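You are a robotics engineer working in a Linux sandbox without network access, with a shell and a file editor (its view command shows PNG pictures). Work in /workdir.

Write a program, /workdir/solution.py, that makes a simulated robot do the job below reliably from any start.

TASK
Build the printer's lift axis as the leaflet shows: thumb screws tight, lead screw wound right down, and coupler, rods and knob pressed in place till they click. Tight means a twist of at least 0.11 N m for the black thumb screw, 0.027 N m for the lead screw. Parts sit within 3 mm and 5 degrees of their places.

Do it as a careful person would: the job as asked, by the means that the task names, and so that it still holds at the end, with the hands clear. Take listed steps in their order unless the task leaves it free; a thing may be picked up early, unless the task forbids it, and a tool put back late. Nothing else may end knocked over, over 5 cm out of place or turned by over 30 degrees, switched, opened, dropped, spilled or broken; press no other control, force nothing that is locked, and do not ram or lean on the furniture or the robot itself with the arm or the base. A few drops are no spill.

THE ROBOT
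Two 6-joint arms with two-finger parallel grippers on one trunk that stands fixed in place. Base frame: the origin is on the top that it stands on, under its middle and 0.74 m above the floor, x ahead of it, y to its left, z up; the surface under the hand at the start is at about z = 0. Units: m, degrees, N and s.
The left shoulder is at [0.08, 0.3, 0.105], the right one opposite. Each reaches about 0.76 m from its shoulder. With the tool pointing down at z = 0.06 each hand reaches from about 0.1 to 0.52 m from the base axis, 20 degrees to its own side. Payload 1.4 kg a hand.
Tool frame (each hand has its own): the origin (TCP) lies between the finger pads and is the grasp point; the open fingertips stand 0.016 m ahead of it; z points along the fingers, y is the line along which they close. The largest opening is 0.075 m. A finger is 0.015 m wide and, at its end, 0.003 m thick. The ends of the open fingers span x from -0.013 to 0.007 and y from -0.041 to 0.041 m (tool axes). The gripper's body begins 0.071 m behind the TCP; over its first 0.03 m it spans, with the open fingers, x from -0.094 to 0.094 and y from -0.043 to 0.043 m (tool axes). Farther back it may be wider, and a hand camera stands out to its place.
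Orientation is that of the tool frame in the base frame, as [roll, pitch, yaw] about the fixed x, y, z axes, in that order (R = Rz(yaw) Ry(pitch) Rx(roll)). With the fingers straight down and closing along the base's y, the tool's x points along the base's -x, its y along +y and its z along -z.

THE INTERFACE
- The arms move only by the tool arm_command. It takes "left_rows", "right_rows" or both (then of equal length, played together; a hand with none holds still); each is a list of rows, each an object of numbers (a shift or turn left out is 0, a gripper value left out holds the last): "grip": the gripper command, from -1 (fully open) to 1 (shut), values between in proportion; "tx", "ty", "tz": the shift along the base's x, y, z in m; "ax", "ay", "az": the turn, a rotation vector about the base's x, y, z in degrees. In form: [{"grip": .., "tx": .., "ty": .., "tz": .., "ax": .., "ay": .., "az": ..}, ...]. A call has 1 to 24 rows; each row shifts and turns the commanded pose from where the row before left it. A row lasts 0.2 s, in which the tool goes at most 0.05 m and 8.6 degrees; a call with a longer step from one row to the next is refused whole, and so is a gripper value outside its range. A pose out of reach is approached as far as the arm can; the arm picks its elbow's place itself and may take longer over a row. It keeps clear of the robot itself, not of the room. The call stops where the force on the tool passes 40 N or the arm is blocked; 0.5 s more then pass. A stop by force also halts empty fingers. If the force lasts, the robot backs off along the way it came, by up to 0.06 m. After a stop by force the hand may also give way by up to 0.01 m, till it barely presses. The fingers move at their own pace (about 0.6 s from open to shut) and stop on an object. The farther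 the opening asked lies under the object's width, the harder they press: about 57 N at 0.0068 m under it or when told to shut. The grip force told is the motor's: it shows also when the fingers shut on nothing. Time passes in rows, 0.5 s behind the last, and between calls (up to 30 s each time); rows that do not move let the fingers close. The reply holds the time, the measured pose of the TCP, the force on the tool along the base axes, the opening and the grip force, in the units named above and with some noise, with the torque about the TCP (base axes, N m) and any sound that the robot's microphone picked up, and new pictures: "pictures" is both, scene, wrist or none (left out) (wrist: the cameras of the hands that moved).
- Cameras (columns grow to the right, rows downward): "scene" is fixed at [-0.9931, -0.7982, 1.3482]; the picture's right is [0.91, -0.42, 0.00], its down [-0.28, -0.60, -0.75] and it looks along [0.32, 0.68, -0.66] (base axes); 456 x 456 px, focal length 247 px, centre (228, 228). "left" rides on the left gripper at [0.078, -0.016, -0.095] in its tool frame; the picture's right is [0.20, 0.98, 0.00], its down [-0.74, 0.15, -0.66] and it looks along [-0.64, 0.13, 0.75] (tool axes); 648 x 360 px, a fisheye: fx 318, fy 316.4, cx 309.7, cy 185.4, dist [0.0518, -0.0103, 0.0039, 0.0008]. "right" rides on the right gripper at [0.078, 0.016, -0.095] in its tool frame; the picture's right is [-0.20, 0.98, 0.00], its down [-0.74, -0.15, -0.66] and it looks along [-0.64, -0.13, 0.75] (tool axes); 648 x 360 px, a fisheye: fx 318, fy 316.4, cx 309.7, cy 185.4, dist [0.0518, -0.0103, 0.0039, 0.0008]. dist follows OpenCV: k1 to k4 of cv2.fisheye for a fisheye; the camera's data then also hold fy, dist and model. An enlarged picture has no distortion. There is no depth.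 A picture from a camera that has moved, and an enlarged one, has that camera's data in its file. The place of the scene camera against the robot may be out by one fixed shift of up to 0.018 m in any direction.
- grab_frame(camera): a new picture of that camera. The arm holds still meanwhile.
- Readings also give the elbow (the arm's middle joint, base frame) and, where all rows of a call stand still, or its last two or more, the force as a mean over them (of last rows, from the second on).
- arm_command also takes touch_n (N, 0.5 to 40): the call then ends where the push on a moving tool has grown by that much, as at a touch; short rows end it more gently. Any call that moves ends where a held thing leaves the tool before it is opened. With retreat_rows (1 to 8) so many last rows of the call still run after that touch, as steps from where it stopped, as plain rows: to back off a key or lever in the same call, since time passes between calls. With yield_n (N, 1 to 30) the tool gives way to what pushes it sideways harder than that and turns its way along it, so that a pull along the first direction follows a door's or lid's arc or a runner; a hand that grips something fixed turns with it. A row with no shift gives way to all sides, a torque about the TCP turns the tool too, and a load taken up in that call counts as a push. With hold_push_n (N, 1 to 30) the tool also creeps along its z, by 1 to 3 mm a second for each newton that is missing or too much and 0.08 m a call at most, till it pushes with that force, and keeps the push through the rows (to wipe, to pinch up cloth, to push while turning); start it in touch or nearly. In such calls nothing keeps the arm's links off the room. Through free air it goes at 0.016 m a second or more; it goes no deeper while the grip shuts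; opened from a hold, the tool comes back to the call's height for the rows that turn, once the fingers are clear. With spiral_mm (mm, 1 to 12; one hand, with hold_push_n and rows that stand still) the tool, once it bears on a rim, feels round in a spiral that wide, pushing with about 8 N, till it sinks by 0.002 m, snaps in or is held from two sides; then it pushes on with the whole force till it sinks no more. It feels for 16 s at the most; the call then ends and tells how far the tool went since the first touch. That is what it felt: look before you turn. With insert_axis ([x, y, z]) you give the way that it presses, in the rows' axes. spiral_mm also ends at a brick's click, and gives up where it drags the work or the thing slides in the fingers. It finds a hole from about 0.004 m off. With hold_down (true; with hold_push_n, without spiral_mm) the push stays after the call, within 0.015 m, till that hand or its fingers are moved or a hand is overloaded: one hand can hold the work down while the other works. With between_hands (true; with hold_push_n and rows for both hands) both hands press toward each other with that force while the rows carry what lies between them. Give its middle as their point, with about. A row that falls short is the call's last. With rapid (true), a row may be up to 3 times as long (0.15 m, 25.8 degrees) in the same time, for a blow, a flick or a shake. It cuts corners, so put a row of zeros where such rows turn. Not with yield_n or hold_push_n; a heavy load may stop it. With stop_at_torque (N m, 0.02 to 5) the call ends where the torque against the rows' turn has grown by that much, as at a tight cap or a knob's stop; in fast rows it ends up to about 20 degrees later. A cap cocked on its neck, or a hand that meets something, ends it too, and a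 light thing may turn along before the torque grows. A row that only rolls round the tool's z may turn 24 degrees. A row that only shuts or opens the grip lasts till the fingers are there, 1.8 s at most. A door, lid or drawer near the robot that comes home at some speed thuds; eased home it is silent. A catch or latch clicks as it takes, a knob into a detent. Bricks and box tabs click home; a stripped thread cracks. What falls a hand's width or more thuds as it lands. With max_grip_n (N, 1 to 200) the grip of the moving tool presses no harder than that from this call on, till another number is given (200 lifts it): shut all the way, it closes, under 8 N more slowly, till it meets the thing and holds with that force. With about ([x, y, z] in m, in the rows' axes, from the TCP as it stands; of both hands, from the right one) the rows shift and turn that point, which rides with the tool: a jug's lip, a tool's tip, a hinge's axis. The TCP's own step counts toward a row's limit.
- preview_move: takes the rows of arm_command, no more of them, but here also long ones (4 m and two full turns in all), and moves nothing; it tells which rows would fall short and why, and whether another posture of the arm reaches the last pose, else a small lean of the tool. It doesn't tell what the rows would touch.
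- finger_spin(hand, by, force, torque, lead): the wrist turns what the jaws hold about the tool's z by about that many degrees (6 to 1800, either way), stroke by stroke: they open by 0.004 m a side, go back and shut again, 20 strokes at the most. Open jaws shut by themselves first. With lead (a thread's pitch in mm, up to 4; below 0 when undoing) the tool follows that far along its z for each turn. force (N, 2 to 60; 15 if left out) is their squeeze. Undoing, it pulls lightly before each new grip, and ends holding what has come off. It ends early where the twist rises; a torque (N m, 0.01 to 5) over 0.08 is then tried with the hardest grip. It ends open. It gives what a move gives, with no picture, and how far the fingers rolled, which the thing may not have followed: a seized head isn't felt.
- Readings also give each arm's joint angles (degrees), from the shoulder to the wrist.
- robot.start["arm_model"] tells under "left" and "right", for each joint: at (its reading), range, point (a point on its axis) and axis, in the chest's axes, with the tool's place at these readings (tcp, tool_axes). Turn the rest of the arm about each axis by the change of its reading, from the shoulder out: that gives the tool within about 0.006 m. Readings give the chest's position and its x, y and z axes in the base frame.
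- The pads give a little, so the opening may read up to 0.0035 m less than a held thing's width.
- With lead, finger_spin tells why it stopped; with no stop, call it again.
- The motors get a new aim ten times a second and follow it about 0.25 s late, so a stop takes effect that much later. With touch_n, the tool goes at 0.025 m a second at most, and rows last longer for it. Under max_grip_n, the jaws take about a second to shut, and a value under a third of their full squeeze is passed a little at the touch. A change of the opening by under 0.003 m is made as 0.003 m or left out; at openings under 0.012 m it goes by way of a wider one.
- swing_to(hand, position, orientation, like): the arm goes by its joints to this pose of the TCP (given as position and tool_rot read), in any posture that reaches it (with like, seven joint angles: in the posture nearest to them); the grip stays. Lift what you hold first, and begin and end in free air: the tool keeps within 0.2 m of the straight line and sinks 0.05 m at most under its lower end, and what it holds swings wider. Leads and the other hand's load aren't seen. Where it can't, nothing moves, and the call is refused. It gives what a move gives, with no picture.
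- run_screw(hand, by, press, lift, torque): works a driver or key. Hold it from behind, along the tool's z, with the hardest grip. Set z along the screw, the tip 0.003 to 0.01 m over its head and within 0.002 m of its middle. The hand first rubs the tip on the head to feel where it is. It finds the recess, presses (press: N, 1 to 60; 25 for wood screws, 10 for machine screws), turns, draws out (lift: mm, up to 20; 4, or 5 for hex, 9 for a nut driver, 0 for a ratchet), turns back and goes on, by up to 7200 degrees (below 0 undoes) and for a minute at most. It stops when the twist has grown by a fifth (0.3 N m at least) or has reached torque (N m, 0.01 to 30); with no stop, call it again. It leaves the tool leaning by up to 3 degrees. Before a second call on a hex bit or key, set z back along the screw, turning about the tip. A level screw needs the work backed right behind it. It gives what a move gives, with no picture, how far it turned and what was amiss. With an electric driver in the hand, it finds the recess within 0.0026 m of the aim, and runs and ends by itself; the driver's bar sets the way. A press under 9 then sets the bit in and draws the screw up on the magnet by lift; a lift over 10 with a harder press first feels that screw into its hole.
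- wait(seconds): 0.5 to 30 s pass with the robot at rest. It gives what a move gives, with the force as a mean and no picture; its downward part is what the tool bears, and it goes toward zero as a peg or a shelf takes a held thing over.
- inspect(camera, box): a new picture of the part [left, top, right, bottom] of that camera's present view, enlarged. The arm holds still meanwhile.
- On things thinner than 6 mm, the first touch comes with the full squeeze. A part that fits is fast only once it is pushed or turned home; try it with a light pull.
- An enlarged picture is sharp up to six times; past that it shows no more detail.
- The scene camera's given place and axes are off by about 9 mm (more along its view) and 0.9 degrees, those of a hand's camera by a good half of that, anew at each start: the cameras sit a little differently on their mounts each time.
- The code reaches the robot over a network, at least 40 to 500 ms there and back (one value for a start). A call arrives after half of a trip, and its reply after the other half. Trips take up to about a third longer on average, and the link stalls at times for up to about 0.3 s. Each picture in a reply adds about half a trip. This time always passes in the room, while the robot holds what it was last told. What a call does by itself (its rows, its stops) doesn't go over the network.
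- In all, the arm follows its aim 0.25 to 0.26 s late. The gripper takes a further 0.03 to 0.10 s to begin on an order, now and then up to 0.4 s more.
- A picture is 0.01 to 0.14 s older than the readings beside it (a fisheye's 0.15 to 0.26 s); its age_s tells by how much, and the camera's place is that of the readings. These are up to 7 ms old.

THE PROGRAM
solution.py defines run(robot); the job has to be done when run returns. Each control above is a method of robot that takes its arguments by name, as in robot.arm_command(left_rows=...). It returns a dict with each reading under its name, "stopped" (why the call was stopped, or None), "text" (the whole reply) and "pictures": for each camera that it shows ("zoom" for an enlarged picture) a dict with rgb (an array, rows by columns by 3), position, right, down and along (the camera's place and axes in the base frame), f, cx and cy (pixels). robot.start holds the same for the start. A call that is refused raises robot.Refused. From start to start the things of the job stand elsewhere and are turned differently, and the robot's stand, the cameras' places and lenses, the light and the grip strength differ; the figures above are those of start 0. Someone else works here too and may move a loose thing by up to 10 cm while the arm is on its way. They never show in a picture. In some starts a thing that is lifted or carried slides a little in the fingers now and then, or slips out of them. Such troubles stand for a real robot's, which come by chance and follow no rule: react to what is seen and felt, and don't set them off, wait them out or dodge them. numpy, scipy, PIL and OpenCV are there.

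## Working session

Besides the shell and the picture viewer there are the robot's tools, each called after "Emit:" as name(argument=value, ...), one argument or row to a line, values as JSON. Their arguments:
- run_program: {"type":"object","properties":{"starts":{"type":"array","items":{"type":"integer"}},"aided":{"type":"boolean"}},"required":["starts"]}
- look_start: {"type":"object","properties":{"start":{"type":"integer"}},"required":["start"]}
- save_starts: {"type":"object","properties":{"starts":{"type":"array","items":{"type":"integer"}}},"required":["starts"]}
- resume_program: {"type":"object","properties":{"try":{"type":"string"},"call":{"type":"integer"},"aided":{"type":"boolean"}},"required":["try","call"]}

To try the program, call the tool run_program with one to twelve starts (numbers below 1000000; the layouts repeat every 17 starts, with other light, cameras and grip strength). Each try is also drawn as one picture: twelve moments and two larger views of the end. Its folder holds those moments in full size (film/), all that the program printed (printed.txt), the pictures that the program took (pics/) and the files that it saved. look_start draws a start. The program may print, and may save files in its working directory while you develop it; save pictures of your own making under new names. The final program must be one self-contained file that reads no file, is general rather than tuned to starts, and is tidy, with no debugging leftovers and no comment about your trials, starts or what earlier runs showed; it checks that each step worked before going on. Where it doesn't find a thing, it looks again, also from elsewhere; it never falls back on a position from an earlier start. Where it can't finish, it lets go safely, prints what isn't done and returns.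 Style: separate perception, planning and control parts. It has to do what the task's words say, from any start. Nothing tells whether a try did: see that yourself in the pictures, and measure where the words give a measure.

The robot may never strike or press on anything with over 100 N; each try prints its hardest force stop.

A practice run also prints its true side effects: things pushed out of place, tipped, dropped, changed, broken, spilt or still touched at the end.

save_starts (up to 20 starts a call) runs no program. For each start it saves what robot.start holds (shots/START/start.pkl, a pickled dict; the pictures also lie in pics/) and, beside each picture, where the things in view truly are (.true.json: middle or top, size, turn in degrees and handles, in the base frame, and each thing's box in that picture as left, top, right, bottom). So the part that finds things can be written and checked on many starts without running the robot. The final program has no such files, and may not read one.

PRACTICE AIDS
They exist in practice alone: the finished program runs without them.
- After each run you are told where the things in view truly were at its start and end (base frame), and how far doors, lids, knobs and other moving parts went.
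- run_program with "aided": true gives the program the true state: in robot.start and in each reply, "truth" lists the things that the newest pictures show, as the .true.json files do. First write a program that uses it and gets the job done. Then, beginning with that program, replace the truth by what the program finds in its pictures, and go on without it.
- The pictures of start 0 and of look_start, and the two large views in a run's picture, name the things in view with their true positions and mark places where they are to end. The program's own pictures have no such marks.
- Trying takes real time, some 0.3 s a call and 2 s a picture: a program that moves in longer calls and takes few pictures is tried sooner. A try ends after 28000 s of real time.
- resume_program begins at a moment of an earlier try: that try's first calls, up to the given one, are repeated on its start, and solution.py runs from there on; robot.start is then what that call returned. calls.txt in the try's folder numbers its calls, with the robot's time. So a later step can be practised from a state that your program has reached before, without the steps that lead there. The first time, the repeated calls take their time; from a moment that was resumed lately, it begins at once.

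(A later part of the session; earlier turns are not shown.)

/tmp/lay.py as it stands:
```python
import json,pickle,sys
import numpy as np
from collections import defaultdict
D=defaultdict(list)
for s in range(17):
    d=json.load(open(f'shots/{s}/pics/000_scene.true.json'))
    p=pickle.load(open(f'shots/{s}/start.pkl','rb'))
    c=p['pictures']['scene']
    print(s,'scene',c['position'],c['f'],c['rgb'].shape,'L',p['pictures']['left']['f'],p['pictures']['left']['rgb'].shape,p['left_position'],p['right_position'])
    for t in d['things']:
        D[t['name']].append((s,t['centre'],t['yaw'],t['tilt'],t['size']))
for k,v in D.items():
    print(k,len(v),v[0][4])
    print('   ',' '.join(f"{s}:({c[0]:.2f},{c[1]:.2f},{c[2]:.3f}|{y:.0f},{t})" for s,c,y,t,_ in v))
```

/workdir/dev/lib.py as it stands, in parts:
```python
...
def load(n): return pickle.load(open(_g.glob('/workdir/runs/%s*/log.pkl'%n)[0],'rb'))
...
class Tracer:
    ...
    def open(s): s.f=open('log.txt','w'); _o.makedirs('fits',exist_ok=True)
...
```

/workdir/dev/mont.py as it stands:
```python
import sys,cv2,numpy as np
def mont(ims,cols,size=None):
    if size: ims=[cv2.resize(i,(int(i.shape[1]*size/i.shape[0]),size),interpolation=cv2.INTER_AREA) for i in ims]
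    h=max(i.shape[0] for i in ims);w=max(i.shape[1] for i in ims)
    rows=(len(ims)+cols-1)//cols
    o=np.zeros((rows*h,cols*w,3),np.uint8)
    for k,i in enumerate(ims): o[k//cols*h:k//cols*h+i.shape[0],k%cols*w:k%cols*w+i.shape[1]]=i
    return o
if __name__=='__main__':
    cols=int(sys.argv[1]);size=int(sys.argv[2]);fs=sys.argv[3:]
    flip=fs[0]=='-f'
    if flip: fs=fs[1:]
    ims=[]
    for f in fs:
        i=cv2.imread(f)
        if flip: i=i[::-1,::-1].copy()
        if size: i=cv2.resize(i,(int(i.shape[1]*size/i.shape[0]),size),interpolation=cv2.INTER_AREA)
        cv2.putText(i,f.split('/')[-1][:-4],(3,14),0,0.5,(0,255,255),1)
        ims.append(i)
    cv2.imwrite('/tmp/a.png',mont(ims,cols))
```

```bash
cd /workdir/dev; cat src/g_tgrasp.py src/h_control.py lib.py ed.py fv.py
```

```text
PINCH = np.array([-1.0, 0.0, 9.0]) * MM


class Hold:
    """How a part is taken: its width, the heights of the pinch (best first), its order of symmetry
    (0 for round) and the tilts of the hand from its axis; sizes in mm."""

    def __init__(self, width, heights, symmetry, tilts, mass=0.02):
        self.width, self.heights, self.symmetry = width * MM, np.array(heights) * MM, symmetry
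        self.tilts, self.mass = tilts, mass

    def spins(self):
        count = self.symmetry or 24
        return np.array([turn(Z, 360 * k / count) for k in range(count)])

    def grasps(self):
        """Tool poses in the part's frame, each with a cost."""
        return [(shift(z=height) @ turn(Y, -tilt) @ DOWN @ shift(*-PINCH), 0.25 * rank + (tilt / 30) ** 2)
                for rank, height in enumerate(self.heights) for tilt in self.tilts]


TILTS = (0, 10, -10, 20, -20, 30, -30, 38)
HOLDS = {
    'motor': Hold(42, (30, 32.5), 4, TILTS, mass=0.28),
    'strap': Hold(34, (8.6, 9.4), 2, TILTS),
    'screw': Hold(17, (27,), 0, (*TILTS, 50, 53, 56, -50, -53, -56)),
    'coupler': Hold(19, (15, 18), 0, (*TILTS, 50, 53, 56, -50, -53, -56)),
    'rod': Hold(10, (108, 116, 100, 125, 135), 0, (0, 10, 20, 25, 30, 35, 40), mass=0.1),
    'sleeve': Hold(20, (40, 30, 20, 12), 0, (0, 10, 20, 30, 40)),
    'carriage': Hold(34, (9.2, 10), 2, TILTS, mass=0.06),
    'bushing': Hold(21, (20.5,), 0, (0, 10, 20, 30, 40)),
    'lead screw': Hold(8, (105, 115, 95), 0, (0, 10, 20, 25, 30, 35, 40), mass=0.05),
    'top block': Hold(34, (9.5, 11), 2, TILTS, mass=0.06),
    'knob': Hold(26, (9.5, 11), 0, (0, 10, 20, 30, 38)),
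}
BACK_OFF = 0.045


def station_costs(space, poses, rises, least_gap=0.0008, bare=None):
    """For tool poses at which a part is taken or left: how poor each is; inf where it can't be done.

    The open hand must be able to back off, and the hand with the part to stand so much higher."""
    stops = [(space, poses), (space, poses @ shift(z=-0.015)), (space, poses @ shift(z=-BACK_OFF))]
    stops += [(bare or space, moved(poses, rise * Z)) for rise in rises]
    cost, alive = np.zeros(len(poses)), np.arange(len(poses))
    for where, stop in stops:
        q, gap = where.postures(stop[alive], 1.5)
        good = gap >= least_gap
        alive, q, gap = alive[good], q[good], gap[good]
        cost[alive] += 0.6 * np.exp(-gap / 0.003) + 0.5 * np.exp(-where.slack(q) / 4) + 0.1 * (q[:, 4] / 40) ** 2
    result = np.full(len(poses), np.inf)
    result[alive] = cost[alive]
    return result


# ======================================================================================
# Control
# ======================================================================================

class Setback(Exception):
    """Something did not go as planned; the step may be tried again."""


class Link:
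    """Talks to the robot and keeps its newest readings."""

    def __init__(self, robot, belief):
        self.robot, self.belief = robot, belief
        self.readings, self.heard = {}, []
        self.take(robot.start)

    def take(self, reply):
        self.readings.update(reply)
        for hand in HANDS:
            if hand + '_position' in reply:
                q = solve_joints(hand, self.read_pose(hand))
                coarse = joints_of(hand, reply[hand + '_joint angles'])
                self.belief.note_joints(hand, q if np.abs(q - coarse).max() < 0.5 else coarse)
        return reply

    def call(self, control, **arguments):
        try:
            reply = getattr(self.robot, control)(**arguments)
        except self.robot.Refused as refusal:
            raise Setback(f'{control} was refused: {refusal}') from refusal
        TRACE('call', control=control, arguments=arguments, reply=reply)
        return self.take(reply)

    def picture(self, hand, box=None):
        if box is None:
            return self.call('grab_frame', camera=hand)['pictures'][hand]
        return self.call('inspect', camera=hand, box=box)['pictures']['zoom']

    def read_pose(self, hand):
        axes = Rotation.from_euler('xyz', self.readings[hand + '_tool_rot'], degrees=True).as_matrix()
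        return frame(axes, self.readings[hand + '_position'])

    def opening(self, hand):
        return self.readings[hand + '_gripper_width']

    def force(self, hand):
        return np.array(self.readings[hand + '_wrist_force'])

    def clock(self):
        return self.readings['clock']


def row_between(A, B):
    shift_, turn_ = B[:3, 3] - A[:3, 3], np.degrees(to_twist(frame(B[:3, :3] @ A[:3, :3].T))[3:])
    return dict(zip(('tx', 'ty', 'tz', 'ax', 'ay', 'az'), map(float, np.r_[shift_, turn_])))


def grip_for(opening):
    return float(np.clip(1 - opening / 0.0378, -1, 1)) if opening < FULL_OPENING - 0.001 else -1.0


class Arm:
    """Moves one hand to true poses. Each joint is aimed ahead by the slack that its friction leaves."""

    SLACK = np.array([0.2, 0.3, 0.48, 0.38, 0.36, 0.4])
    USUAL_TRAIL = np.array([0.0, 0.17, -0.35, 0.1, -0.12, 0.0])

    def __init__(self, link, belief, hand):
        self.link, self.belief, self.hand = link, belief, hand
        self.aim = belief.reading[hand].copy()
        self.trail = self.USUAL_TRAIL.copy()

    def joints(self):
        return self.belief.true_joints(self.hand)

    def pose(self):
        return self.belief.pose(self.hand)

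    def opening(self):
        return self.link.opening(self.hand)

    def send(self, aims, grip=None, rest=0, **options):
        """Plays one row for each aim of the joints; gives the last reply."""
        poses = tool_at(self.hand, np.vstack([self.aim, aims]))
        rows = [row_between(A, B) for A, B in zip(poses, poses[1:])] + [{} for _ in range(rest)]
        if grip is not None:
            rows[0]['grip'] = grip
        for first in range(0, len(rows), 24):
            reply = self.link.call('arm_command', **{self.hand + '_rows': rows[first:first + 24]}, **options)
            if reply['stopped']:
                self.lose_aim()
                return reply
        self.aim = aims[-1].copy()
        return reply

    def lose_aim(self):
        self.aim = self.belief.reading[self.hand].copy()
        self.trail = self.USUAL_TRAIL.copy()

    def follow(self, path, pace=1.0, grip=None, rest=1, **options):
        """Goes through true postures from where the arm stands."""
        path = np.vstack([self.joints(), path])
        start = self.belief.reading[self.hand]
        fine = np.linspace(0, len(path) - 1, max(40, 4 * len(path)))
        path = np.c_[tuple(np.interp(fine, np.arange(len(path)), joint) for joint in path.T)]
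        ahead = path[np.minimum(np.arange(len(path)) + 10, len(path) - 1)]
        behind = path[np.maximum(np.arange(len(path)) - (30 if len(fine) == 40 else 10), 0)]
        way = np.where(np.abs(ahead - behind) > 0.025, np.sign(ahead - behind), 0.0)
        readings = self.belief.readings_for(self.hand, path, np.where(way == 0, self.belief.play[self.hand], way))
        aims = np.clip(readings + self.trail + way * self.SLACK, LOWEST - [0, 0, 20, 0, 0, 0], HIGHEST)
        reply = self.send(self.paced(aims, pace), grip, rest, **options)
        if not reply['stopped']:
            self.learn_trail(way[-1], self.belief.reading[self.hand] - start, readings[-1] - start)
        return reply

    def paced(self, aims, pace):
        """Picks the aims that make rows of even length, with a gentle start and end."""
        poses = tool_at(self.hand, np.vstack([self.aim, aims]))
        steps = np.linalg.norm(np.diff(poses[:, :3, 3], axis=0), axis=1) / 0.042
        turns = np.linalg.norm(np.diff(poses[:, :3, :3], axis=0), axis=(1, 2)) / np.sqrt(2) / np.radians(7.4)
        rows = np.r_[0, np.cumsum(np.maximum(steps, turns) / pace + 1e-9)]
        count = int(np.ceil(rows[-1]))
        lengths = np.r_[0.6, np.ones(count - 1), 0.4] if rows[-1] > 0.3 else np.ones(1)
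        marks = np.cumsum(lengths) / lengths.sum() * rows[-1]
        return np.c_[tuple(np.interp(marks, rows, joint) for joint in np.vstack([self.aim, aims]).T)]

    def learn_trail(self, way, went, asked):
        slid = (went * way > 0.06) & (way != 0)
        seen = self.aim - self.belief.reading[self.hand] - way * self.SLACK
        nudge = way * np.clip(0.7 * np.abs(asked), 0.04, 0.25)
        self.trail = np.where(slid, 0.25 * self.trail + 0.75 * seen, self.trail + nudge)
        self.trail = np.clip(self.trail, self.USUAL_TRAIL - 1.5, self.USUAL_TRAIL + 1.5)

    def line(self, goal, point=(0, 0, 0)):
        """Postures that carry a point of the tool straight to where it lies at the goal pose."""
        at = shift(*point)
        A, B = self.pose() @ at, goal @ at
        twist = to_twist(inverse(A) @ B)
        count = 1 + int(max(norm(twist[:3]) / 0.006, np.degrees(norm(twist[3:])) / 3))
        poses = np.array([between(A, B, share) @ inverse(at) for share in np.arange(1, count + 1) / count])
        path = self.belief.solve(self.hand, poses)
        if np.isnan(path).any():
            raise Setback('a pose is out of reach')
        return path

    def glide(self, goal, point=(0, 0, 0), pace=0.5, **options):
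        return self.follow(self.line(goal, point), pace, **options)

    def miss(self, goal, point):
        return apply(self.pose(), point) - apply(goal, point)

    def settle(self, goal, point=(0, 0, 0), within=0.0004, tries=6):
        """Corrects the pose till a point of the tool is over its place; gives the sideways miss."""
        for _ in range(tries):
            miss = self.miss(goal, point)
            if norm(miss * [1, 1, 0.4]) < within and norm(to_twist(inverse(goal) @ self.pose())[3:]) < 0.015:
                break
            self.glide(goal, point, rest=0)
        return norm(self.miss(goal, point)[:2])

    def grip(self, opening, force=None):
        limit = {} if force is None else {'max_grip_n': force}
        return self.link.call('arm_command', **{self.hand + '_rows': [{'grip': grip_for(opening)}]}, **limit)
import glob as _g, os as _o, pickle, time, json, sys
for _f in sorted(_g.glob('/workdir/dev/src/*.py')):
    exec(compile(open(_f).read(), _f, 'exec'))
np.set_printoptions(precision=4, suppress=True, linewidth=200)
from mont import mont
def load(n): return pickle.load(open(_g.glob('/workdir/runs/%s*/log.pkl'%n)[0],'rb'))
def cam_pose(p): return frame(Rotation.from_matrix(np.array([p['right'],p['down'],p['along']]).T).as_matrix(),p['position'])
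def tool_pose(s,h): return frame(Rotation.from_euler('xyz',s[h+'_tool_rot'],degrees=True).as_matrix(),s[h+'_position'])
def tint0(rgb):
    t=tones_of(cv2.blur(rgb,(5,5)))[::4,::4].reshape(-1,3)
    m=(t[:,0]>0.05)&(t[:,0]<0.45)&(t[:,1]<-0.25)&(t[:,1]>-0.8)&(t[:,2]>3.8)
    return np.median(t[m,:2],0) if m.sum()>50 else np.array([0.22,-0.45])
def draw(img,view,outline,T,col=(0,255,0),k=1):
    for p in view.project(apply(T,outline.points)):
        if np.abs(p).max()<5000: cv2.circle(img,(int(round(((p[0]+.5)*k-.5)*8)),int(round(((p[1]+.5)*k-.5)*8))),8,col,-1,cv2.LINE_AA,3)
    return img
def show(ims,cols,size=None,flip=True,name='/tmp/a.png'):
    cv2.imwrite(name,mont([np.ascontiguousarray(i[::-1,::-1,::-1] if flip else i[...,::-1]) for i in ims],cols,size))
class Tracer:
    """dev only: text log + pickled fits"""
    def __init__(s): s.f=None; s.n=0; s.link=None; s.calls=0; s.keep=True
    def open(s): s.f=open('log.txt','w'); _o.makedirs('fits',exist_ok=True)
    def say(s,*a):
        if s.f: print('[%d %.0f]'%(s.calls,s.link.clock() if s.link else 0),*a,file=s.f,flush=True)
    def __call__(s,what,**k):
        if not s.f: return
        if what=='call':
            s.calls+=1;r=k['reply']
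            if 'truth' in r: s.truth=r['truth']
            extra=[l for l in r.get('text','').splitlines() if not l.startswith(('clock','left_','right_','chest','left joints','right joints')) and k['control'] not in('inspect','grab_frame')]
            if extra or r.get('stopped'): s.say('  reply',k['control'],{a:b for a,b in k['arguments'].items() if 'rows' not in a},r.get('stopped'),extra)
        elif what=='fit':
            f=k['fit'];d=to_twist(inverse(k['guess'])@f.pose)*[1e3,1e3,1e3,57.3,57.3,57.3]
            s.say('fit#%d'%s.n,k['hand'],k['name'],'sup %.2f n %d surprise %.1f'%(f.support,f.samples,k['surprise']),'' if k['good'] else 'BAD',d.round(1))
            if s.keep:
                v=k['view'];px=lambda T:v.project(apply(T,k['outline_at'](T).points))
                cv2.imwrite('fits/%d.jpg'%s.n,v.rgb[...,::-1],[cv2.IMWRITE_JPEG_QUALITY,97])
                pickle.dump(dict(name=k['name'],hand=k['hand'],guess=k['guess'],prior=k['prior'],pose=f.pose,info=f.information,sup=f.support,px=px(f.pose),px0=px(k['guess']),lens=(v.focal,v.centre,v.dist,v.table_tint),
                    around=[(n,inverse(s.link.belief.pose(camera_of(k['hand'])))@s.link.belief.pose(n)) for n in list(s.link.belief.local)+list(HANDS)],open={h:s.link.opening(h) for h in HANDS},cam=s.link.belief.pose(camera_of(k['hand'])),q=s.link.belief.reading[k['hand']],play=s.link.belief.play[k['hand']]),open('fits/%d.pkl'%s.n,'wb'))
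            s.n+=1
        else: s.say(what,*['%s=%s'%(a,np.round(b,4) if isinstance(b,(np.ndarray,float)) else b) for a,b in k.items()])
TRACE=Tracer()
def rundir(n): return sorted(_g.glob('/workdir/runs/%s*'%n))[0]
def getfit(run,i):
    d=rundir(run);f=pickle.load(open(f'{d}/fits/{i}.pkl','rb'));rgb=cv2.imread(f'{d}/fits/{i}.jpg')[...,::-1];fo,c,dist,tint=f['lens']
    f['view']=View(dict(rgb=rgb,f=fo[0],fy=fo[1],cx=c[0]+.5,cy=c[1]+.5,dist=dist,model='fisheye' if dist is not None else ''),tint);return f
def fit_around(f):
    others=[(shape_of(n),T) for n,T in f['around'] if n!=f['name'] and kind_of(n) in SHAPES and norm(T[:3,3]-f['pose'][:3,3])<0.2]
    return others,[(finger_bodies(f['open'][n]),T) for n,T in f['around'] if n in HANDS]
TRUE={'axis foot':'foot','lift motor':'motor','motor strap':'strap','black thumb screw':'screw','shaft coupler':'coupler','guide rod':'rod','stop sleeve':'sleeve','lift carriage':'carriage','brass bushing':'bushing','lead screw':'lead screw','top block':'top block','jog knob':'knob'}
def sub(f,*pairs):
    p='/workdir/dev/'+(f if '/' in f or not f[1]=='_' else 'src/'+f);s=open(p).read()
    for a,b in zip(pairs[::2],pairs[1::2]):
        assert s.count(a)==1,(s.count(a),a)
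        s=s.replace(a,b)
    open(p,'w').write(s)
def cut(f,a,b,new):
    p='/workdir/dev/'+(f if '/' in f or not f[1]=='_' else 'src/'+f);s=open(p).read()
    assert s.count(a)==1,(s.count(a),a)
    i=s.index(a);j=s.index(b,i+1) if b else len(s);open(p,'w').write(s[:i]+new+s[j:])
from lib import *
# python3 fv.py RUN cols size idx...  (-n: no overlay)
a=sys.argv[1:];plain='-n' in a
if plain: a.remove('-n')
run,cols,size=a[0],int(a[1]),int(a[2]);ims=[]
for i in a[3:]:
    f=getfit(run,i);im=f['view'].rgb.copy();k=size/max(im.shape[:2]);im=cv2.resize(im,None,fx=k,fy=k,interpolation=cv2.INTER_AREA)
    if not plain:
      for key,c in(('px0',(255,0,255)),('px',(0,255,0))):
        for p in f[key]:
            if np.abs(p).max()<5000: cv2.circle(im,tuple(int(round(((x+.5)*k-.5)*8)) for x in p),6,c,-1,cv2.LINE_AA,3)
    im=np.ascontiguousarray(im[::-1,::-1]);cv2.putText(im,'%s %s %.2f'%(i,f['name'],f['sup']),(3,14),0,0.5,(255,255,0),1);ims.append(im)
show(ims,cols,None,False)
```

```bash
cd /workdir/dev; cat exp.py; cat mont.py lay.py; tail -40 ../runs/011_start3/log.txt
```

```text
"""dev helpers for aided experiments"""
from lib import *
class X_:
    pass
def setup(robot):
    TRACE.open();x=X_();x.belief=b=Belief();x.link=TRACE.link=Link(robot,b);x.eyes=Eyes(x.link,b);x.arms={h:Arm(x.link,b,h) for h in HANDS};x.extra=[]
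    return x
def true_pose(t):
    k=TRUE[t['name']];T=on_table(*t['centre'][:2],t['yaw'],t['centre'][2])@turn(Y,t['tilt'])
    return T@shift(*-middle_of(k))
def from_truth(x,truth):
    b=x.belief
    for t in truth:
        if t['name'] in TRUE:
            k=TRUE[t['name']];n=k
            if k in('screw','rod','sleeve','bushing'): n=k+(' 2' if k+' 1' in b.local else ' 1')
            T=true_pose(t)
            if t['tilt']==0 and k not in('rod','lead screw','screw'): T[2,3]=0
            b.put(n,'base',T,spread([1,1,0.2],[0.1,0.1,1]) if t['tilt']==0 else spread(2,2))
        elif t['name']=='leaflet': x.extra.append(Block(on_table(*t['centre'][:2],t['yaw'],t['centre'][2]),np.array(t['size'])/2))
        else: x.extra.append(Block(on_table(*t['centre'][:2],t['yaw'],t['centre'][2]),np.array(t['size'])/2))
    if not any(t['name']=='leaflet' for t in truth): x.extra.append(Block(shift(0.6,0.3,0.13),(0.1,0.45,0.135)))
    L=b.pose('lead screw');b.put('stand','base',on_table(L[0,3],L[1,3],90),spread([2,2,0.2],[0.1,0.1,0.5]))
def space(x,h,opening=None,skip=(),cargo=None):
    b=x.belief;blocks=list(x.extra)
    for n in b.local:
        if kind_of(n) in SHAPES and n not in skip and b.parent[n]!=h: blocks+=blocks_of(n,b.pose(n))
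    if cargo: cargo=part_balls(cargo).copy(),b.local[cargo];cargo=np.c_[apply(cargo[1],cargo[0][:,:3]),cargo[0][:,3]]
    return Space(b,h,blocks,x.link.opening(h) if opening is None else opening,x.link.opening(OTHER[h]),cargo)
def travel(x,h,q,sp=None,berth=0.018):
    sp=sp or space(x,h);r=sp.route(x.arms[h].joints(),q,berth)
    if r is None: TRACE.say('NO ROUTE');return False
    for k,n in enumerate(r): x.arms[h].follow([n],rest=int(k==len(r)-1))
    return True
def home(x,h):
    travel(x,h,x.belief.solve(h,shift(0.2,0.42*SIDE[h],0.22)@turn(Z,35*SIDE[h])@turn(Y,-20)@DOWN))
def lift(x):
    for h in HANDS:
        a=x.arms[h];p=a.pose()[:3,3]
        a.glide(shift(p[0],p[1],0.14)@turn(Y,-3)@frame(a.pose()[:3,:3]),rest=0);a.glide(shift(p[0]-0.01,p[1],0.23)@turn(Y,-20)@frame(a.pose()[:3,:3]),pace=1,rest=0)
        a.glide(shift(min(p[0],0.26),p[1],0.23)@frame(a.pose()[:3,:3]),pace=1,rest=0)
def calibrate(x,h,n=7):
    b=x.belief;x.eyes.measure_fingers(h)
    F=b.pose('foot')[:3,3]+[0,0,0.02];sp=space(x,h)
    P=viewing_poses(b.local[camera_of(h)],F,[0.2,0.26,0.32],[40,50,60,70,80],np.arange(0,360,10),[14],[-25,0,25]);q,g=sp.postures(P,6)
    ok=(g>=0.0299)&(P[:,2,3]>0.115)&(P[:,0,3]<0.33);q=q[ok];P=P[ok];w=np.array([1,1,1,1,1,0.6])
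    first=np.argmax(P[:,2,3]-0.001*np.linalg.norm(q-x.arms[h].joints(),axis=1));ch=[first]
    while len(ch)<n: ch.append(np.argmax(cdist(q*w,q[ch]*w).min(1)))
    order=[ch.pop(0)]
    while ch: order.append(ch.pop(int(np.argmin(cdist(q[[order[-1]]],q[ch])[0]))))
    for k,i in enumerate(order):
        if not travel(x,h,q[i],berth=0.028): continue
        if k==0:
            v=x.eyes.wide(h);T=b.relative(camera_of(h),'foot')[0]
            m=(likeness('teal',v.tones(cv2.blur(v.smooth,(3,3))))>0.5).astype(np.uint8);_,lab,stt,cen=cv2.connectedComponentsWithStats(m)
            c0=v.project(apply(T,[0,0,0.02]));j=1+np.argmax(stt[1:,4]/(100+np.linalg.norm(cen[1:]-c0,axis=1)))
            G=frame(Rotation.from_rotvec(np.cross(v.rays(c0),v.rays(cen[j]))).as_matrix())@T
            b.constrain(camera_of(h),'foot',G,np.linalg.inv(spread(6,10)))
        x.eyes.measure(h,'foot')
    report(x,h)
def report(x,h):
    b=x.belief;TRACE.say(h,'errors',b.errors[h].round(2).tolist(),'mount',b.local[camera_of(h)][:3,3].round(4),'sd',np.sqrt(np.diag(b.relative('base',h)[2])).round(4))
def look(x,h,name,n=1,el=(40,55,70),az=np.arange(0,360,10),d=(0.16,0.2),names=None):
    b=x.belief;sp=space(x,h);C=apply(b.pose(name),middle_of(name))
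    P=viewing_poses(b.local[camera_of(h)],C,d,el,az,[8,16],[-20,0,20]);q,g=sp.postures(P,3);q=q[g>0.02]
    if not len(q): TRACE.say('no view',h,name);return False
    ch=[np.argmin(np.linalg.norm(q-x.arms[h].joints(),axis=1))]
    while len(ch)<n: ch.append(np.argmax(cdist(q,q[ch]).min(1)))
    r=False
    for i in ch:
        if travel(x,h,q[i]): r=x.eyes.measure(h,*(names or [name]))
    return r
def save(x,name):
    pickle.dump(dict(b=x.belief.__dict__,arms={h:(a.aim,a.trail) for h,a in x.arms.items()},tint=x.eyes.tint,lens=x.eyes.lens,extra=x.extra,calls=TRACE.calls,readings=x.link.readings),open(name+'.ck','wb'));TRACE.say('CHECKPOINT',name,TRACE.calls)
def restore(robot,run,name):
    TRACE.open();d=pickle.load(open(rundir(run)+'/'+name+'.ck','rb'));x=X_();x.belief=b=Belief();b.__dict__.update(d['b'])
    x.link=TRACE.link=Link.__new__(Link);x.link.robot=robot;x.link.belief=b;x.link.readings=d['readings'];x.link.heard=[]
    x.eyes=Eyes.__new__(Eyes);x.eyes.__dict__.update(link=x.link,belief=b,tint=d['tint'],lens=d['lens']);x.extra=d['extra'];TRACE.calls=d['calls']
    x.arms={h:Arm(x.link,b,h) for h in HANDS}
    for h in HANDS: x.arms[h].aim,x.arms[h].trail=d['arms'][h]
    return x
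def spaces(x,h,name,pose,opening):
    """room with the part at pose, and without it"""
    bare=space(x,h,opening,skip=(name,));bare.other=None;full=space(x,h,opening,skip=(name,));full.other=None;full.blocks=full.blocks+blocks_of(name,pose);return full,bare
def best_station(x,h,name,pose,grasps,rises,extra=0.012):
    H=HOLDS[kind_of(name)];S=H.spins();P=pose@S[None]@np.array([g for g,_ in grasps])[:,None]
    full,bare=spaces(x,h,name,pose,H.width+extra);flat=P.reshape(-1,4,4);c=np.full(len(flat),np.inf);ok=np.abs(flat[:,2,1])<0.06
    c[ok]=station_costs(full,flat[ok],rises,bare=bare);c=c.reshape(P.shape[:2]);k=c.argmin(1)
    return c[np.arange(len(k)),k],S[k]
def plan(x,name,goal,rise0=(0.03,),rise1=(0.02,0.035),hands=HANDS,grasps=None):
    H=HOLDS[kind_of(name)];G=grasps or H.grasps();best=None
    for h in hands:
        c0,s0=best_station(x,h,name,x.belief.pose(name),G,rise0);c1,s1=best_station(x,h,name,goal,G,rise1,0.008)
        c=c0+c1+[g[1] for g in G];i=c.argmin()
        if np.isfinite(c[i]) and (best is None or c[i]<best[0]): best=(c[i],h,G[i][0],s0[i],s1[i])
        TRACE.say('plan',name,h,'picks',np.isfinite(c0).sum(),'places',np.isfinite(c1).sum(),'best %.2f'%c[i],'tilt %.0f'%(180-lean_of(G[i][0])),'z',apply(G[i][0],PINCH)[2].round(4))
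    return best
def truth_of(x,name):
    p=apply(x.belief.pose(name),middle_of(name));c=[t for t in TRACE.truth if TRUE.get(t['name'])==kind_of(name)]
    if not c: return None
    t=min(c,key=lambda t:norm(t['centre']-p));return (t['centre'],t['yaw'],t['tilt'],'est',p.round(4).tolist(),round(yaw_of(x.belief.pose(name)),1),round(lean_of(x.belief.pose(name)),1))
def respin(b,name,S):
    b.local[name]=b.local[name]@S;A=np.eye(len(b.covariance));A[b.slots[name],b.slots[name]]=adjoint(inverse(S));b.covariance=A@b.covariance@A.T
def pick(x,h,name,G,S,rise=0.03,force=200,extra=0.014,measure=True):
    b=x.belief;a=x.arms[h];H=HOLDS[kind_of(name)];respin(b,name,S)
    if a.opening()<H.width+extra-0.002 or a.opening()>H.width+extra+0.004: a.grip(H.width+extra)
    yaw=yaw_of(b.pose(name));T=b.pose(name)@G
    assert travel(x,h,b.solve(h,T@shift(z=-BACK_OFF)))
    if measure: x.eyes.measure(h,name)
    T=b.pose(name)@G;a.glide(T@shift(z=-0.008),PINCH);a.glide(T,PINCH,pace=0.3);a.settle(T,PINCH,0.0007)
    r=a.grip(0,force);TRACE.say('gripped',name,'w',a.opening(),r[h+'_gripper_force'],'miss',(a.miss(T,PINCH)*1e3).round(1))
    b.hang(name,h);b.loosen(name,spread([0.7,1.5,0.5],[1,1,1.5 if H.symmetry else 0]));b.load[h]=H.mass
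    a.glide(moved(a.pose(),rise*Z),pace=0.4)
    ok=x.eyes.measure(h,name);TRACE.say('in hand',name,ok,(to_twist(G@b.local[name])*[1e3,1e3,1e3,57.3,57.3,57.3]).round(1),'w',a.opening())
def tool_for(x,h,name,pose):
    b=x.belief
    if not HOLDS[kind_of(name)].symmetry:
        G=inverse(b.local[name]);want=heading((pose@x.G)[:3,1]);pose=pose@turn(Z,want-heading((pose@G)[:3,1]))
    return pose@inverse(b.local[name])
def hover(x,h,name,ref,rel,entry,G,look=None,tip=(0,0,0)):
    b=x.belief;a=x.arms[h];x.G=G
    goal=lambda rise:tool_for(x,h,name,b.pose(ref)@rel@shift(z=rise))
    assert travel(x,h,b.solve(h,goal(entry+0.02)),space(x,h,cargo=name),0.015)
    b.loosen(name,spread(0.3,[0.5,0.5,0]))
    x.eyes.measure(h,*(look or [ref]));x.eyes.measure(h,name)
    pt=apply(b.local[name],tip);a.glide(goal(entry+0.004),pt);m=a.settle(goal(entry+0.002),pt)
    TRACE.say('hover',name,'miss %.2f'%(m*1e3),'sd',(np.sqrt(np.diag(b.relative(ref,name)[2]))[:3]*1e3).round(2),truth_of(x,name),truth_of(x,ref))
    return goal,pt
def state(x,h,name,ref,rel,tag=''):
    d=to_twist(inverse(rel)@x.belief.relative(ref,name)[0])*[1e3,1e3,1e3,57.3,57.3,57.3]
    TRACE.say(tag,name,'off',d[:5].round(1),'F',x.link.force(h),'M',x.link.readings[h+'_moment'],'w',x.link.opening(h),(truth_of(x,name) or [])[:3]);return d
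def release(x,h,name,ref,extra=0.01,back=None):
    b=x.belief;a=x.arms[h];a.grip(HOLDS[kind_of(name)].width+extra);b.hang(name,ref);b.load[h]=0;b.loosen(name,spread(1,[1.5,1.5,1 if HOLDS[kind_of(name)].symmetry else 0]))
    a.glide(a.pose()@shift(z=-BACK_OFF) if back is None else moved(a.pose(),back))
def snap(x,h,name,tag):
    b=x.belief;T=b.relative(camera_of(h),name)[0];c=corners_of(shape_of(name));v=x.eyes.close(h,apply(T,c+0.012*np.sign(c-middle_of(name))))
    if v is not None: cv2.imwrite(tag+'.jpg',v.rgb[::-1,::-1,::-1])
import sys,cv2,numpy as np
def mont(ims,cols,size=None):
    if size: ims=[cv2.resize(i,(int(i.shape[1]*size/i.shape[0]),size),interpolation=cv2.INTER_AREA) for i in ims]
    h=max(i.shape[0] for i in ims);w=max(i.shape[1] for i in ims)
    rows=(len(ims)+cols-1)//cols
    o=np.zeros((rows*h,cols*w,3),np.uint8)
    for k,i in enumerate(ims): o[k//cols*h:k//cols*h+i.shape[0],k%cols*w:k%cols*w+i.shape[1]]=i
    return o
if __name__=='__main__':
    cols=int(sys.argv[1]);size=int(sys.argv[2]);fs=sys.argv[3:]
    flip=fs[0]=='-f'
    if flip: fs=fs[1:]
    ims=[]
    for f in fs:
        i=cv2.imread(f)
        if flip: i=i[::-1,::-1].copy()
        if size: i=cv2.resize(i,(int(i.shape[1]*size/i.shape[0]),size),interpolation=cv2.INTER_AREA)
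        cv2.putText(i,f.split('/')[-1][:-4],(3,14),0,0.5,(0,255,255),1)
        ims.append(i)
    cv2.imwrite('/tmp/a.png',mont(ims,cols))
from lib import *
COL={'axis foot':(128,128,0),'lift motor':(60,60,60),'stop sleeve':(200,200,200),'brass bushing':(0,200,230),'lift carriage':(0,100,255),'top block':(160,140,0),'black thumb screw':(0,0,0),'guide rod':(255,0,255),'lead screw':(180,0,180),'shaft coupler':(255,80,0),'jog knob':(0,0,220),'motor strap':(80,150,255),'leaflet':(150,150,150)}
def things(st):
    o=[]
    for f in sorted(_g.glob(f'/workdir/shots/{st}/pics/*.true.json')) if 0 else sorted(__import__('glob').glob(f'/workdir/shots/{st}/pics/*.true.json')):
        for t in json.load(open(f))['things']:
            if not any(t['name']==u['name'] and t['centre']==u['centre'] for u in o): o.append(t)
    return o
if __name__=='__main__':
  ims=[];names=set()
  for st in range(17):
    im=np.full((260,440,3),245,np.uint8);k=380
    P=lambda x,y:(int(220-y*k),int(245-x*k))
    for y in(0.3,-0.3):
        cv2.circle(im,P(0.06,y),18,(0,160,0),1);cv2.circle(im,P(0.06,y),int(0.3*k),(180,230,180),1)
    for t in things(st):
        names.add((t['name'],tuple(t['size'])))
        T=on_table(*t['centre'][:2],t['yaw']);a,b=t['size'][0]/2,t['size'][1]/2
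        pts=np.array([P(*p[:2]) for p in apply(T,[[a,b,0],[-a,b,0],[-a,-b,0],[a,-b,0]])])
        if t['name'] in COL and t['name']!='leaflet': cv2.fillPoly(im,[pts],COL[t['name']])
        else: cv2.polylines(im,[pts],True,COL.get(t['name'],(0,0,255)),1)
    cv2.putText(im,str(st),(3,14),0,0.5,(0,0,0),1);im[-1]=0;im[:,-1]=0
    ims.append(im)
  cv2.imwrite('/tmp/a.png',mont(ims,4));print(sorted(names))
[8 11] fit#0 right right sup 0.96 n 180 surprise 2.3  [ 2.4  3.  -5.7  0.3  0.5  0.1]
[11 13] fit#1 right foot sup 0.86 n 466 surprise 1.6  [-4.5  5.3  3.4  2.3 -0.   0.4]
[13 16] fit#2 right foot sup 0.87 n 471 surprise 1.6  [-1.4  3.3  4.   0.8  0.4 -0. ]
[15 18] fit#3 right foot sup 0.87 n 432 surprise 1.6  [ 1.5 -0.2  0.2  0.  -0.2 -0.1]
[17 20] fit#4 right foot sup 0.77 n 418 surprise 1.1  [-0.1  0.5  0.8 -0.1  0.1 -0.1]
[19 24] fit#5 right foot sup 0.78 n 448 surprise 1.8  [ 0.5 -1.2  0.1 -0.3 -0.2  0. ]
[22 31] fit#6 right foot sup 0.87 n 430 surprise 0.7  [-0.2  0.2 -0.1  0.   0.  -0.1]
[24 34] fit#7 right foot sup 0.84 n 403 surprise 1.0  [-0.4 -0.2  0.2 -0.1  0.2  0.1]
[24 34] right errors [[-0.63, 0.11, -0.1, 3.71, -1.16, 0.06], [0.0, 0.05, 0.06, 0.41, 0.87, 0.2], [-0.17, -0.03, -0.03, -0.03, -0.04, -0.07], [-0.0, -0.0, 0.0, 0.0, 0.02, 0.01]] mount [ 0.0756  0.0125 -0.0877] sd [0.0011 0.0011 0.0006 0.0045 0.0026 0.012 ]
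[27 38] fit#8 right stand sup 0.55 n 159 surprise 1.1  [-0.6 -0.3 -0.8  0.1 -0.1 -0.5]
[30 46] fit#9 right stand sup 0.29 n 323 surprise 2.0 BAD [-1.9 -0.3 -0.3 -0.   0.2 -0.1]
[33 53] fit#10 left left sup 0.90 n 180 surprise 1.1  [ 2.5  2.   0.7 -0.1 -0.2 -0.3]
[36 56] fit#11 left foot sup 0.86 n 471 surprise 2.1  [ 3.8 -3.2  7.2 -2.8 -1.8  2.3]
[38 59] fit#12 left foot sup 0.76 n 454 surprise 1.2  [-0.7  1.7 -0.8 -0.2  0.4  0.1]
[40 62] fit#13 left foot sup 0.82 n 439 surprise 2.8  [ 1.1  1.3 -1.   0.3 -0.  -0.2]
[43 67] fit#14 left foot sup 0.86 n 442 surprise 0.8  [-0.2 -0.2  0.1  0.1  0.1  0. ]
[45 69] fit#15 left foot sup 0.90 n 398 surprise 2.1  [-0.3 -0.3  1.2  0.  -0.1 -0. ]
[48 77] fit#16 left foot sup 0.69 n 455 surprise 2.0  [-0.8 -0.5 -0.5 -0.4  0.1 -0.1]
[50 79] fit#17 left foot sup 0.89 n 392 surprise 2.2  [-0.2  0.1  0.8 -0.1  0.   0. ]
[50 79] left errors [[-1.58, -0.01, 0.29, -2.11, -3.7, 1.17], [0.0, 0.06, 0.08, 0.22, 0.72, 0.2], [-0.12, -0.04, -0.01, -0.0, -0.04, -0.02], [-0.01, 0.04, 0.02, -0.04, 0.0, -0.01]] mount [ 0.0739 -0.0183 -0.0958] sd [0.001  0.001  0.0006 0.003  0.0025 0.0079]
[50 79] CHECKPOINT cal 50
[50 79] plan motor left picks 16 places 14 best 0.94 tilt 0 z 0.03
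[50 79] plan motor right picks 8 places 12 best 0.91 tilt 10 z 0.03
[57 95] fit#18 right motor sup 0.90 n 362 surprise 2.9  [ 1.5 -0.3 -3.4  0.3  0.3 -0.4]
[66 105] gripped motor w 0.0416 53.1 miss [1.9 2.5 4.1]
[68 107] fit#19 right motor sup 0.90 n 343 surprise 1.3  [-0.2 -2.  -0.  -0.2 -0.3 -0.3]
[68 107] in hand motor True [-3.1  0.  -4.1  0.3  0.3  0.1] w 0.0416
[71 111] fit#20 right foot sup 0.95 n 346 surprise 2.2  [-0.6  0.4  0.9  0.1  0.1 -0.1]
[72 111] fit#21 right motor sup 0.91 n 343 surprise 0.6  [-0.2  0.   0.2 -0.   0.  -0. ]
[79 119] hover motor miss 1.36 sd [0.34 0.32 0.27] ([0.283, -0.059, 0.06], -170.0, 0, 'est', [0.2833, -0.0602, 0.0583], 10.0, 0.4) ([0.283, -0.061, 0.023], -80.0, 0, 'est', [0.2827, -0.0611, 0.0225], -80.0, 0.1)
[81 121] down 0.016 motor off [-0.1  0.6 17.6  0.1 -0.1] F [ 0.1 -0.2 -0.7] M [-0.02, 0.03, -0.01] w 0.0416 ([0.283, -0.06, 0.056], -170.0, 0)
[82 123] down 0.000 motor off [ 0.3 -0.1  0.5 -0.  -0.1] F [ 0.7  0.2 -1.4] M [-0.01, 0.01, 0.01] w 0.0416 ([0.283, -0.06, 0.039], -170.0, 0)
[83 124] down -0.003 motor off [ 0.2  0.2 -0.4 -0.   0. ] F [ 1.1 -0.5  3.1] M [0.02, 0.06, 0.05] w 0.0416 ([0.283, -0.06, 0.038], -170.0, 0)
[86 126] fit#22 right foot sup 0.89 n 391 surprise 1.0  [ 0.2  0.3 -0.1  0.1 -0.  -0. ]
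[86 126] fit#23 right motor sup 0.76 n 253 surprise 2.6  [ 0.4  0.1  2.7 -0.3 -0.5 -0.1]
[86 126] released motor off [ 0.5  0.1 -0.4 -0.2 -0.5] F [ 0.6 -0.9 -0.4] M [0.03, 0.0, 0.03] w 0.0516 ([0.283, -0.06, 0.038], -170.0, 0)
[86 126] CHECKPOINT motor 86
[86 126] plan strap left picks 0 places 0 best inf tilt 0 z 0.0086
[86 126] plan strap right picks 0 places 0 best inf tilt 0 z 0.0086
```

```bash
cd /workdir; ls runs/011_start3 runs/011_start3/film runs/003_start0 runs/003_start0/pics runs/004_start0 | head -100; cat runs/011_start3/calls.txt | tail -30; python3 -c "
import json
d=json.load(open('shots/3/pics/'+[f for f in __import__('os').listdir('shots/3/pics') if 'scene.true' in f][0]))
for t in d['things']: print(t)
print({k:v for k,v in d.items() if k!='things'})
"
```

```text
runs/003_start0:
calls.txt
film
film.png
pics
printed.txt
solution.py

runs/003_start0/pics:
000_left.json
000_left.png
000_right.json
000_right.png
000_scene.json
000_scene.png
003_left.json
003_left.png
004_zoom.json
004_zoom.png
005_zoom.json
005_zoom.png
006_zoom.json
006_zoom.png
007_zoom.json
007_zoom.png
008_zoom.json
008_zoom.png
009_zoom.json
009_zoom.png

runs/004_start0:
calls.txt
film
film.png
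pics
printed.txt
solution.py

runs/011_start3:
cal.ck
calls.txt
film
film.png
fits
log.txt
motor.ck
motor0.jpg
pics
printed.txt
solution.py

runs/011_start3/film:
00_0s.png
01_11s.png
02_16s.png
03_29s.png
04_43s.png
05_59s.png
06_65s.png
07_85s.png
08_97s.png
09_110s.png
10_116s.png
11_127s.png
57 94.8 s inspect
58 96.6 s arm_command
59 97.8 s arm_command
60 98.8 s arm_command
61 99.7 s arm_command
62 100.7 s arm_command
63 101.7 s arm_command
64 102.9 s arm_command
65 103.9 s arm_command
66 105.4 s arm_command
67 107.0 s arm_command
68 107.1 s inspect
69 110.2 s arm_command
70 111.4 s arm_command
71 111.5 s inspect
72 111.7 s inspect
73 113.2 s arm_command
74 114.2 s arm_command
75 115.2 s arm_command
76 116.2 s arm_command
77 117.2 s arm_command
78 118.3 s arm_command
79 119.2 s arm_command
80 119.3 s inspect
81 120.8 s arm_command
82 122.6 s arm_command
83 123.8 s arm_command
84 124.8 s arm_command
85 126.4 s arm_command
86 126.5 s inspect
{'name': 'axis foot', 'centre': [0.283, -0.061, 0.023], 'size': [0.15, 0.086, 0.045], 'yaw': -80.0, 'tilt': 0, 'foot_top_z': [0.0, 0.045], 'box': [232, 104, 255, 115]}
{'name': 'lift motor', 'centre': [0.391, 0.055, 0.03], 'size': [0.042, 0.042, 0.06], 'yaw': -92.0, 'tilt': 0, 'foot_top_z': [0.0, 0.06], 'box': [208, 105, 214, 114]}
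{'name': 'motor strap', 'centre': [0.255, 0.181, 0.004], 'size': [0.034, 0.078, 0.008], 'yaw': -116.0, 'tilt': 0, 'foot_top_z': [0.0, 0.008], 'box': [208, 116, 217, 121]}
{'name': 'stop sleeve', 'centre': [0.231, -0.181, 0.03], 'size': [0.02, 0.02, 0.06], 'yaw': -173.0, 'tilt': 0, 'foot_top_z': [0.0, 0.06], 'box': [261, 100, 265, 111]}
{'name': 'stop sleeve', 'centre': [0.191, 0.071, 0.03], 'size': [0.02, 0.02, 0.06], 'yaw': -48.0, 'tilt': 0, 'foot_top_z': [0.0, 0.06], 'box': [235, 106, 239, 118]}
{'name': 'brass bushing', 'centre': [0.386, -0.072, 0.012], 'size': [0.021, 0.021, 0.024], 'yaw': 156.0, 'tilt': 0, 'foot_top_z': [0.0, 0.024]}
{'name': 'lift carriage', 'centre': [0.284, -0.264, 0.01], 'size': [0.116, 0.034, 0.02], 'yaw': -143.0, 'tilt': 0, 'foot_top_z': [0.0, 0.02], 'box': [256, 104, 268, 109]}
{'name': 'top block', 'centre': [0.067, -0.129, 0.009], 'size': [0.116, 0.034, 0.018], 'yaw': -137.0, 'tilt': 0, 'foot_top_z': [0.0, 0.018], 'box': [284, 112, 291, 117]}
{'name': 'black thumb screw', 'centre': [0.412, -0.262, 0.026], 'size': [0.017, 0.017, 0.032], 'yaw': 90.0, 'tilt': 0, 'foot_top_z': [0.01, 0.042]}
{'name': 'guide rod', 'centre': [0.412, -0.136, 0.09], 'size': [0.01, 0.01, 0.17], 'yaw': 90.0, 'tilt': 0, 'foot_top_z': [0.005, 0.175], 'box': [233, 77, 235, 104]}
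{'name': 'black thumb screw', 'centre': [0.406, -0.354, 0.009], 'size': [0.017, 0.017, 0.032], 'yaw': -76.0, 'tilt': 90, 'foot_top_z': [0.0, 0.017]}
{'name': 'guide rod', 'centre': [0.412, -0.178, 0.09], 'size': [0.01, 0.01, 0.17], 'yaw': 90.0, 'tilt': 0, 'foot_top_z': [0.005, 0.175], 'box': [238, 76, 240, 103]}
{'name': 'shaft coupler', 'centre': [0.268, 0.073, 0.01], 'size': [0.019, 0.019, 0.025], 'yaw': 39.0, 'tilt': 90, 'foot_top_z': [0.0, 0.019]}
{'name': 'lead screw', 'centre': [0.412, -0.22, 0.073], 'size': [0.008, 0.008, 0.135], 'yaw': 90.0, 'tilt': 0, 'foot_top_z': [0.005, 0.14]}
{'name': 'jog knob', 'centre': [0.318, 0.083, 0.009], 'size': [0.026, 0.026, 0.017], 'yaw': 126.0, 'tilt': 0, 'foot_top_z': [0.0, 0.017]}
{'name': 'filament drive wheel', 'centre': [0.38, 0.372, 0.009], 'size': [0.02, 0.02, 0.017], 'yaw': 90.0, 'tilt': 0, 'foot_top_z': [0.0, 0.017]}
{'time_s': 0.0}
```

View /workdir/start0/pics/000_scene.png

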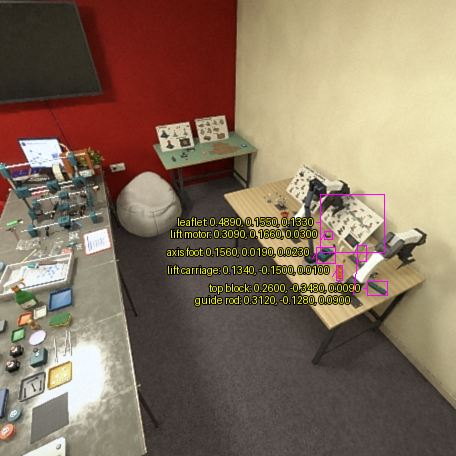

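```bash
cd /workdir; python3 dev/mont.py 3 400 -f runs/003_start0/pics/00[4-9]_zoom.png; python3 -c "
import cv2;print(cv2.imread('/tmp/a.png').shape)"
```

```text
(800, 1200, 3)
```

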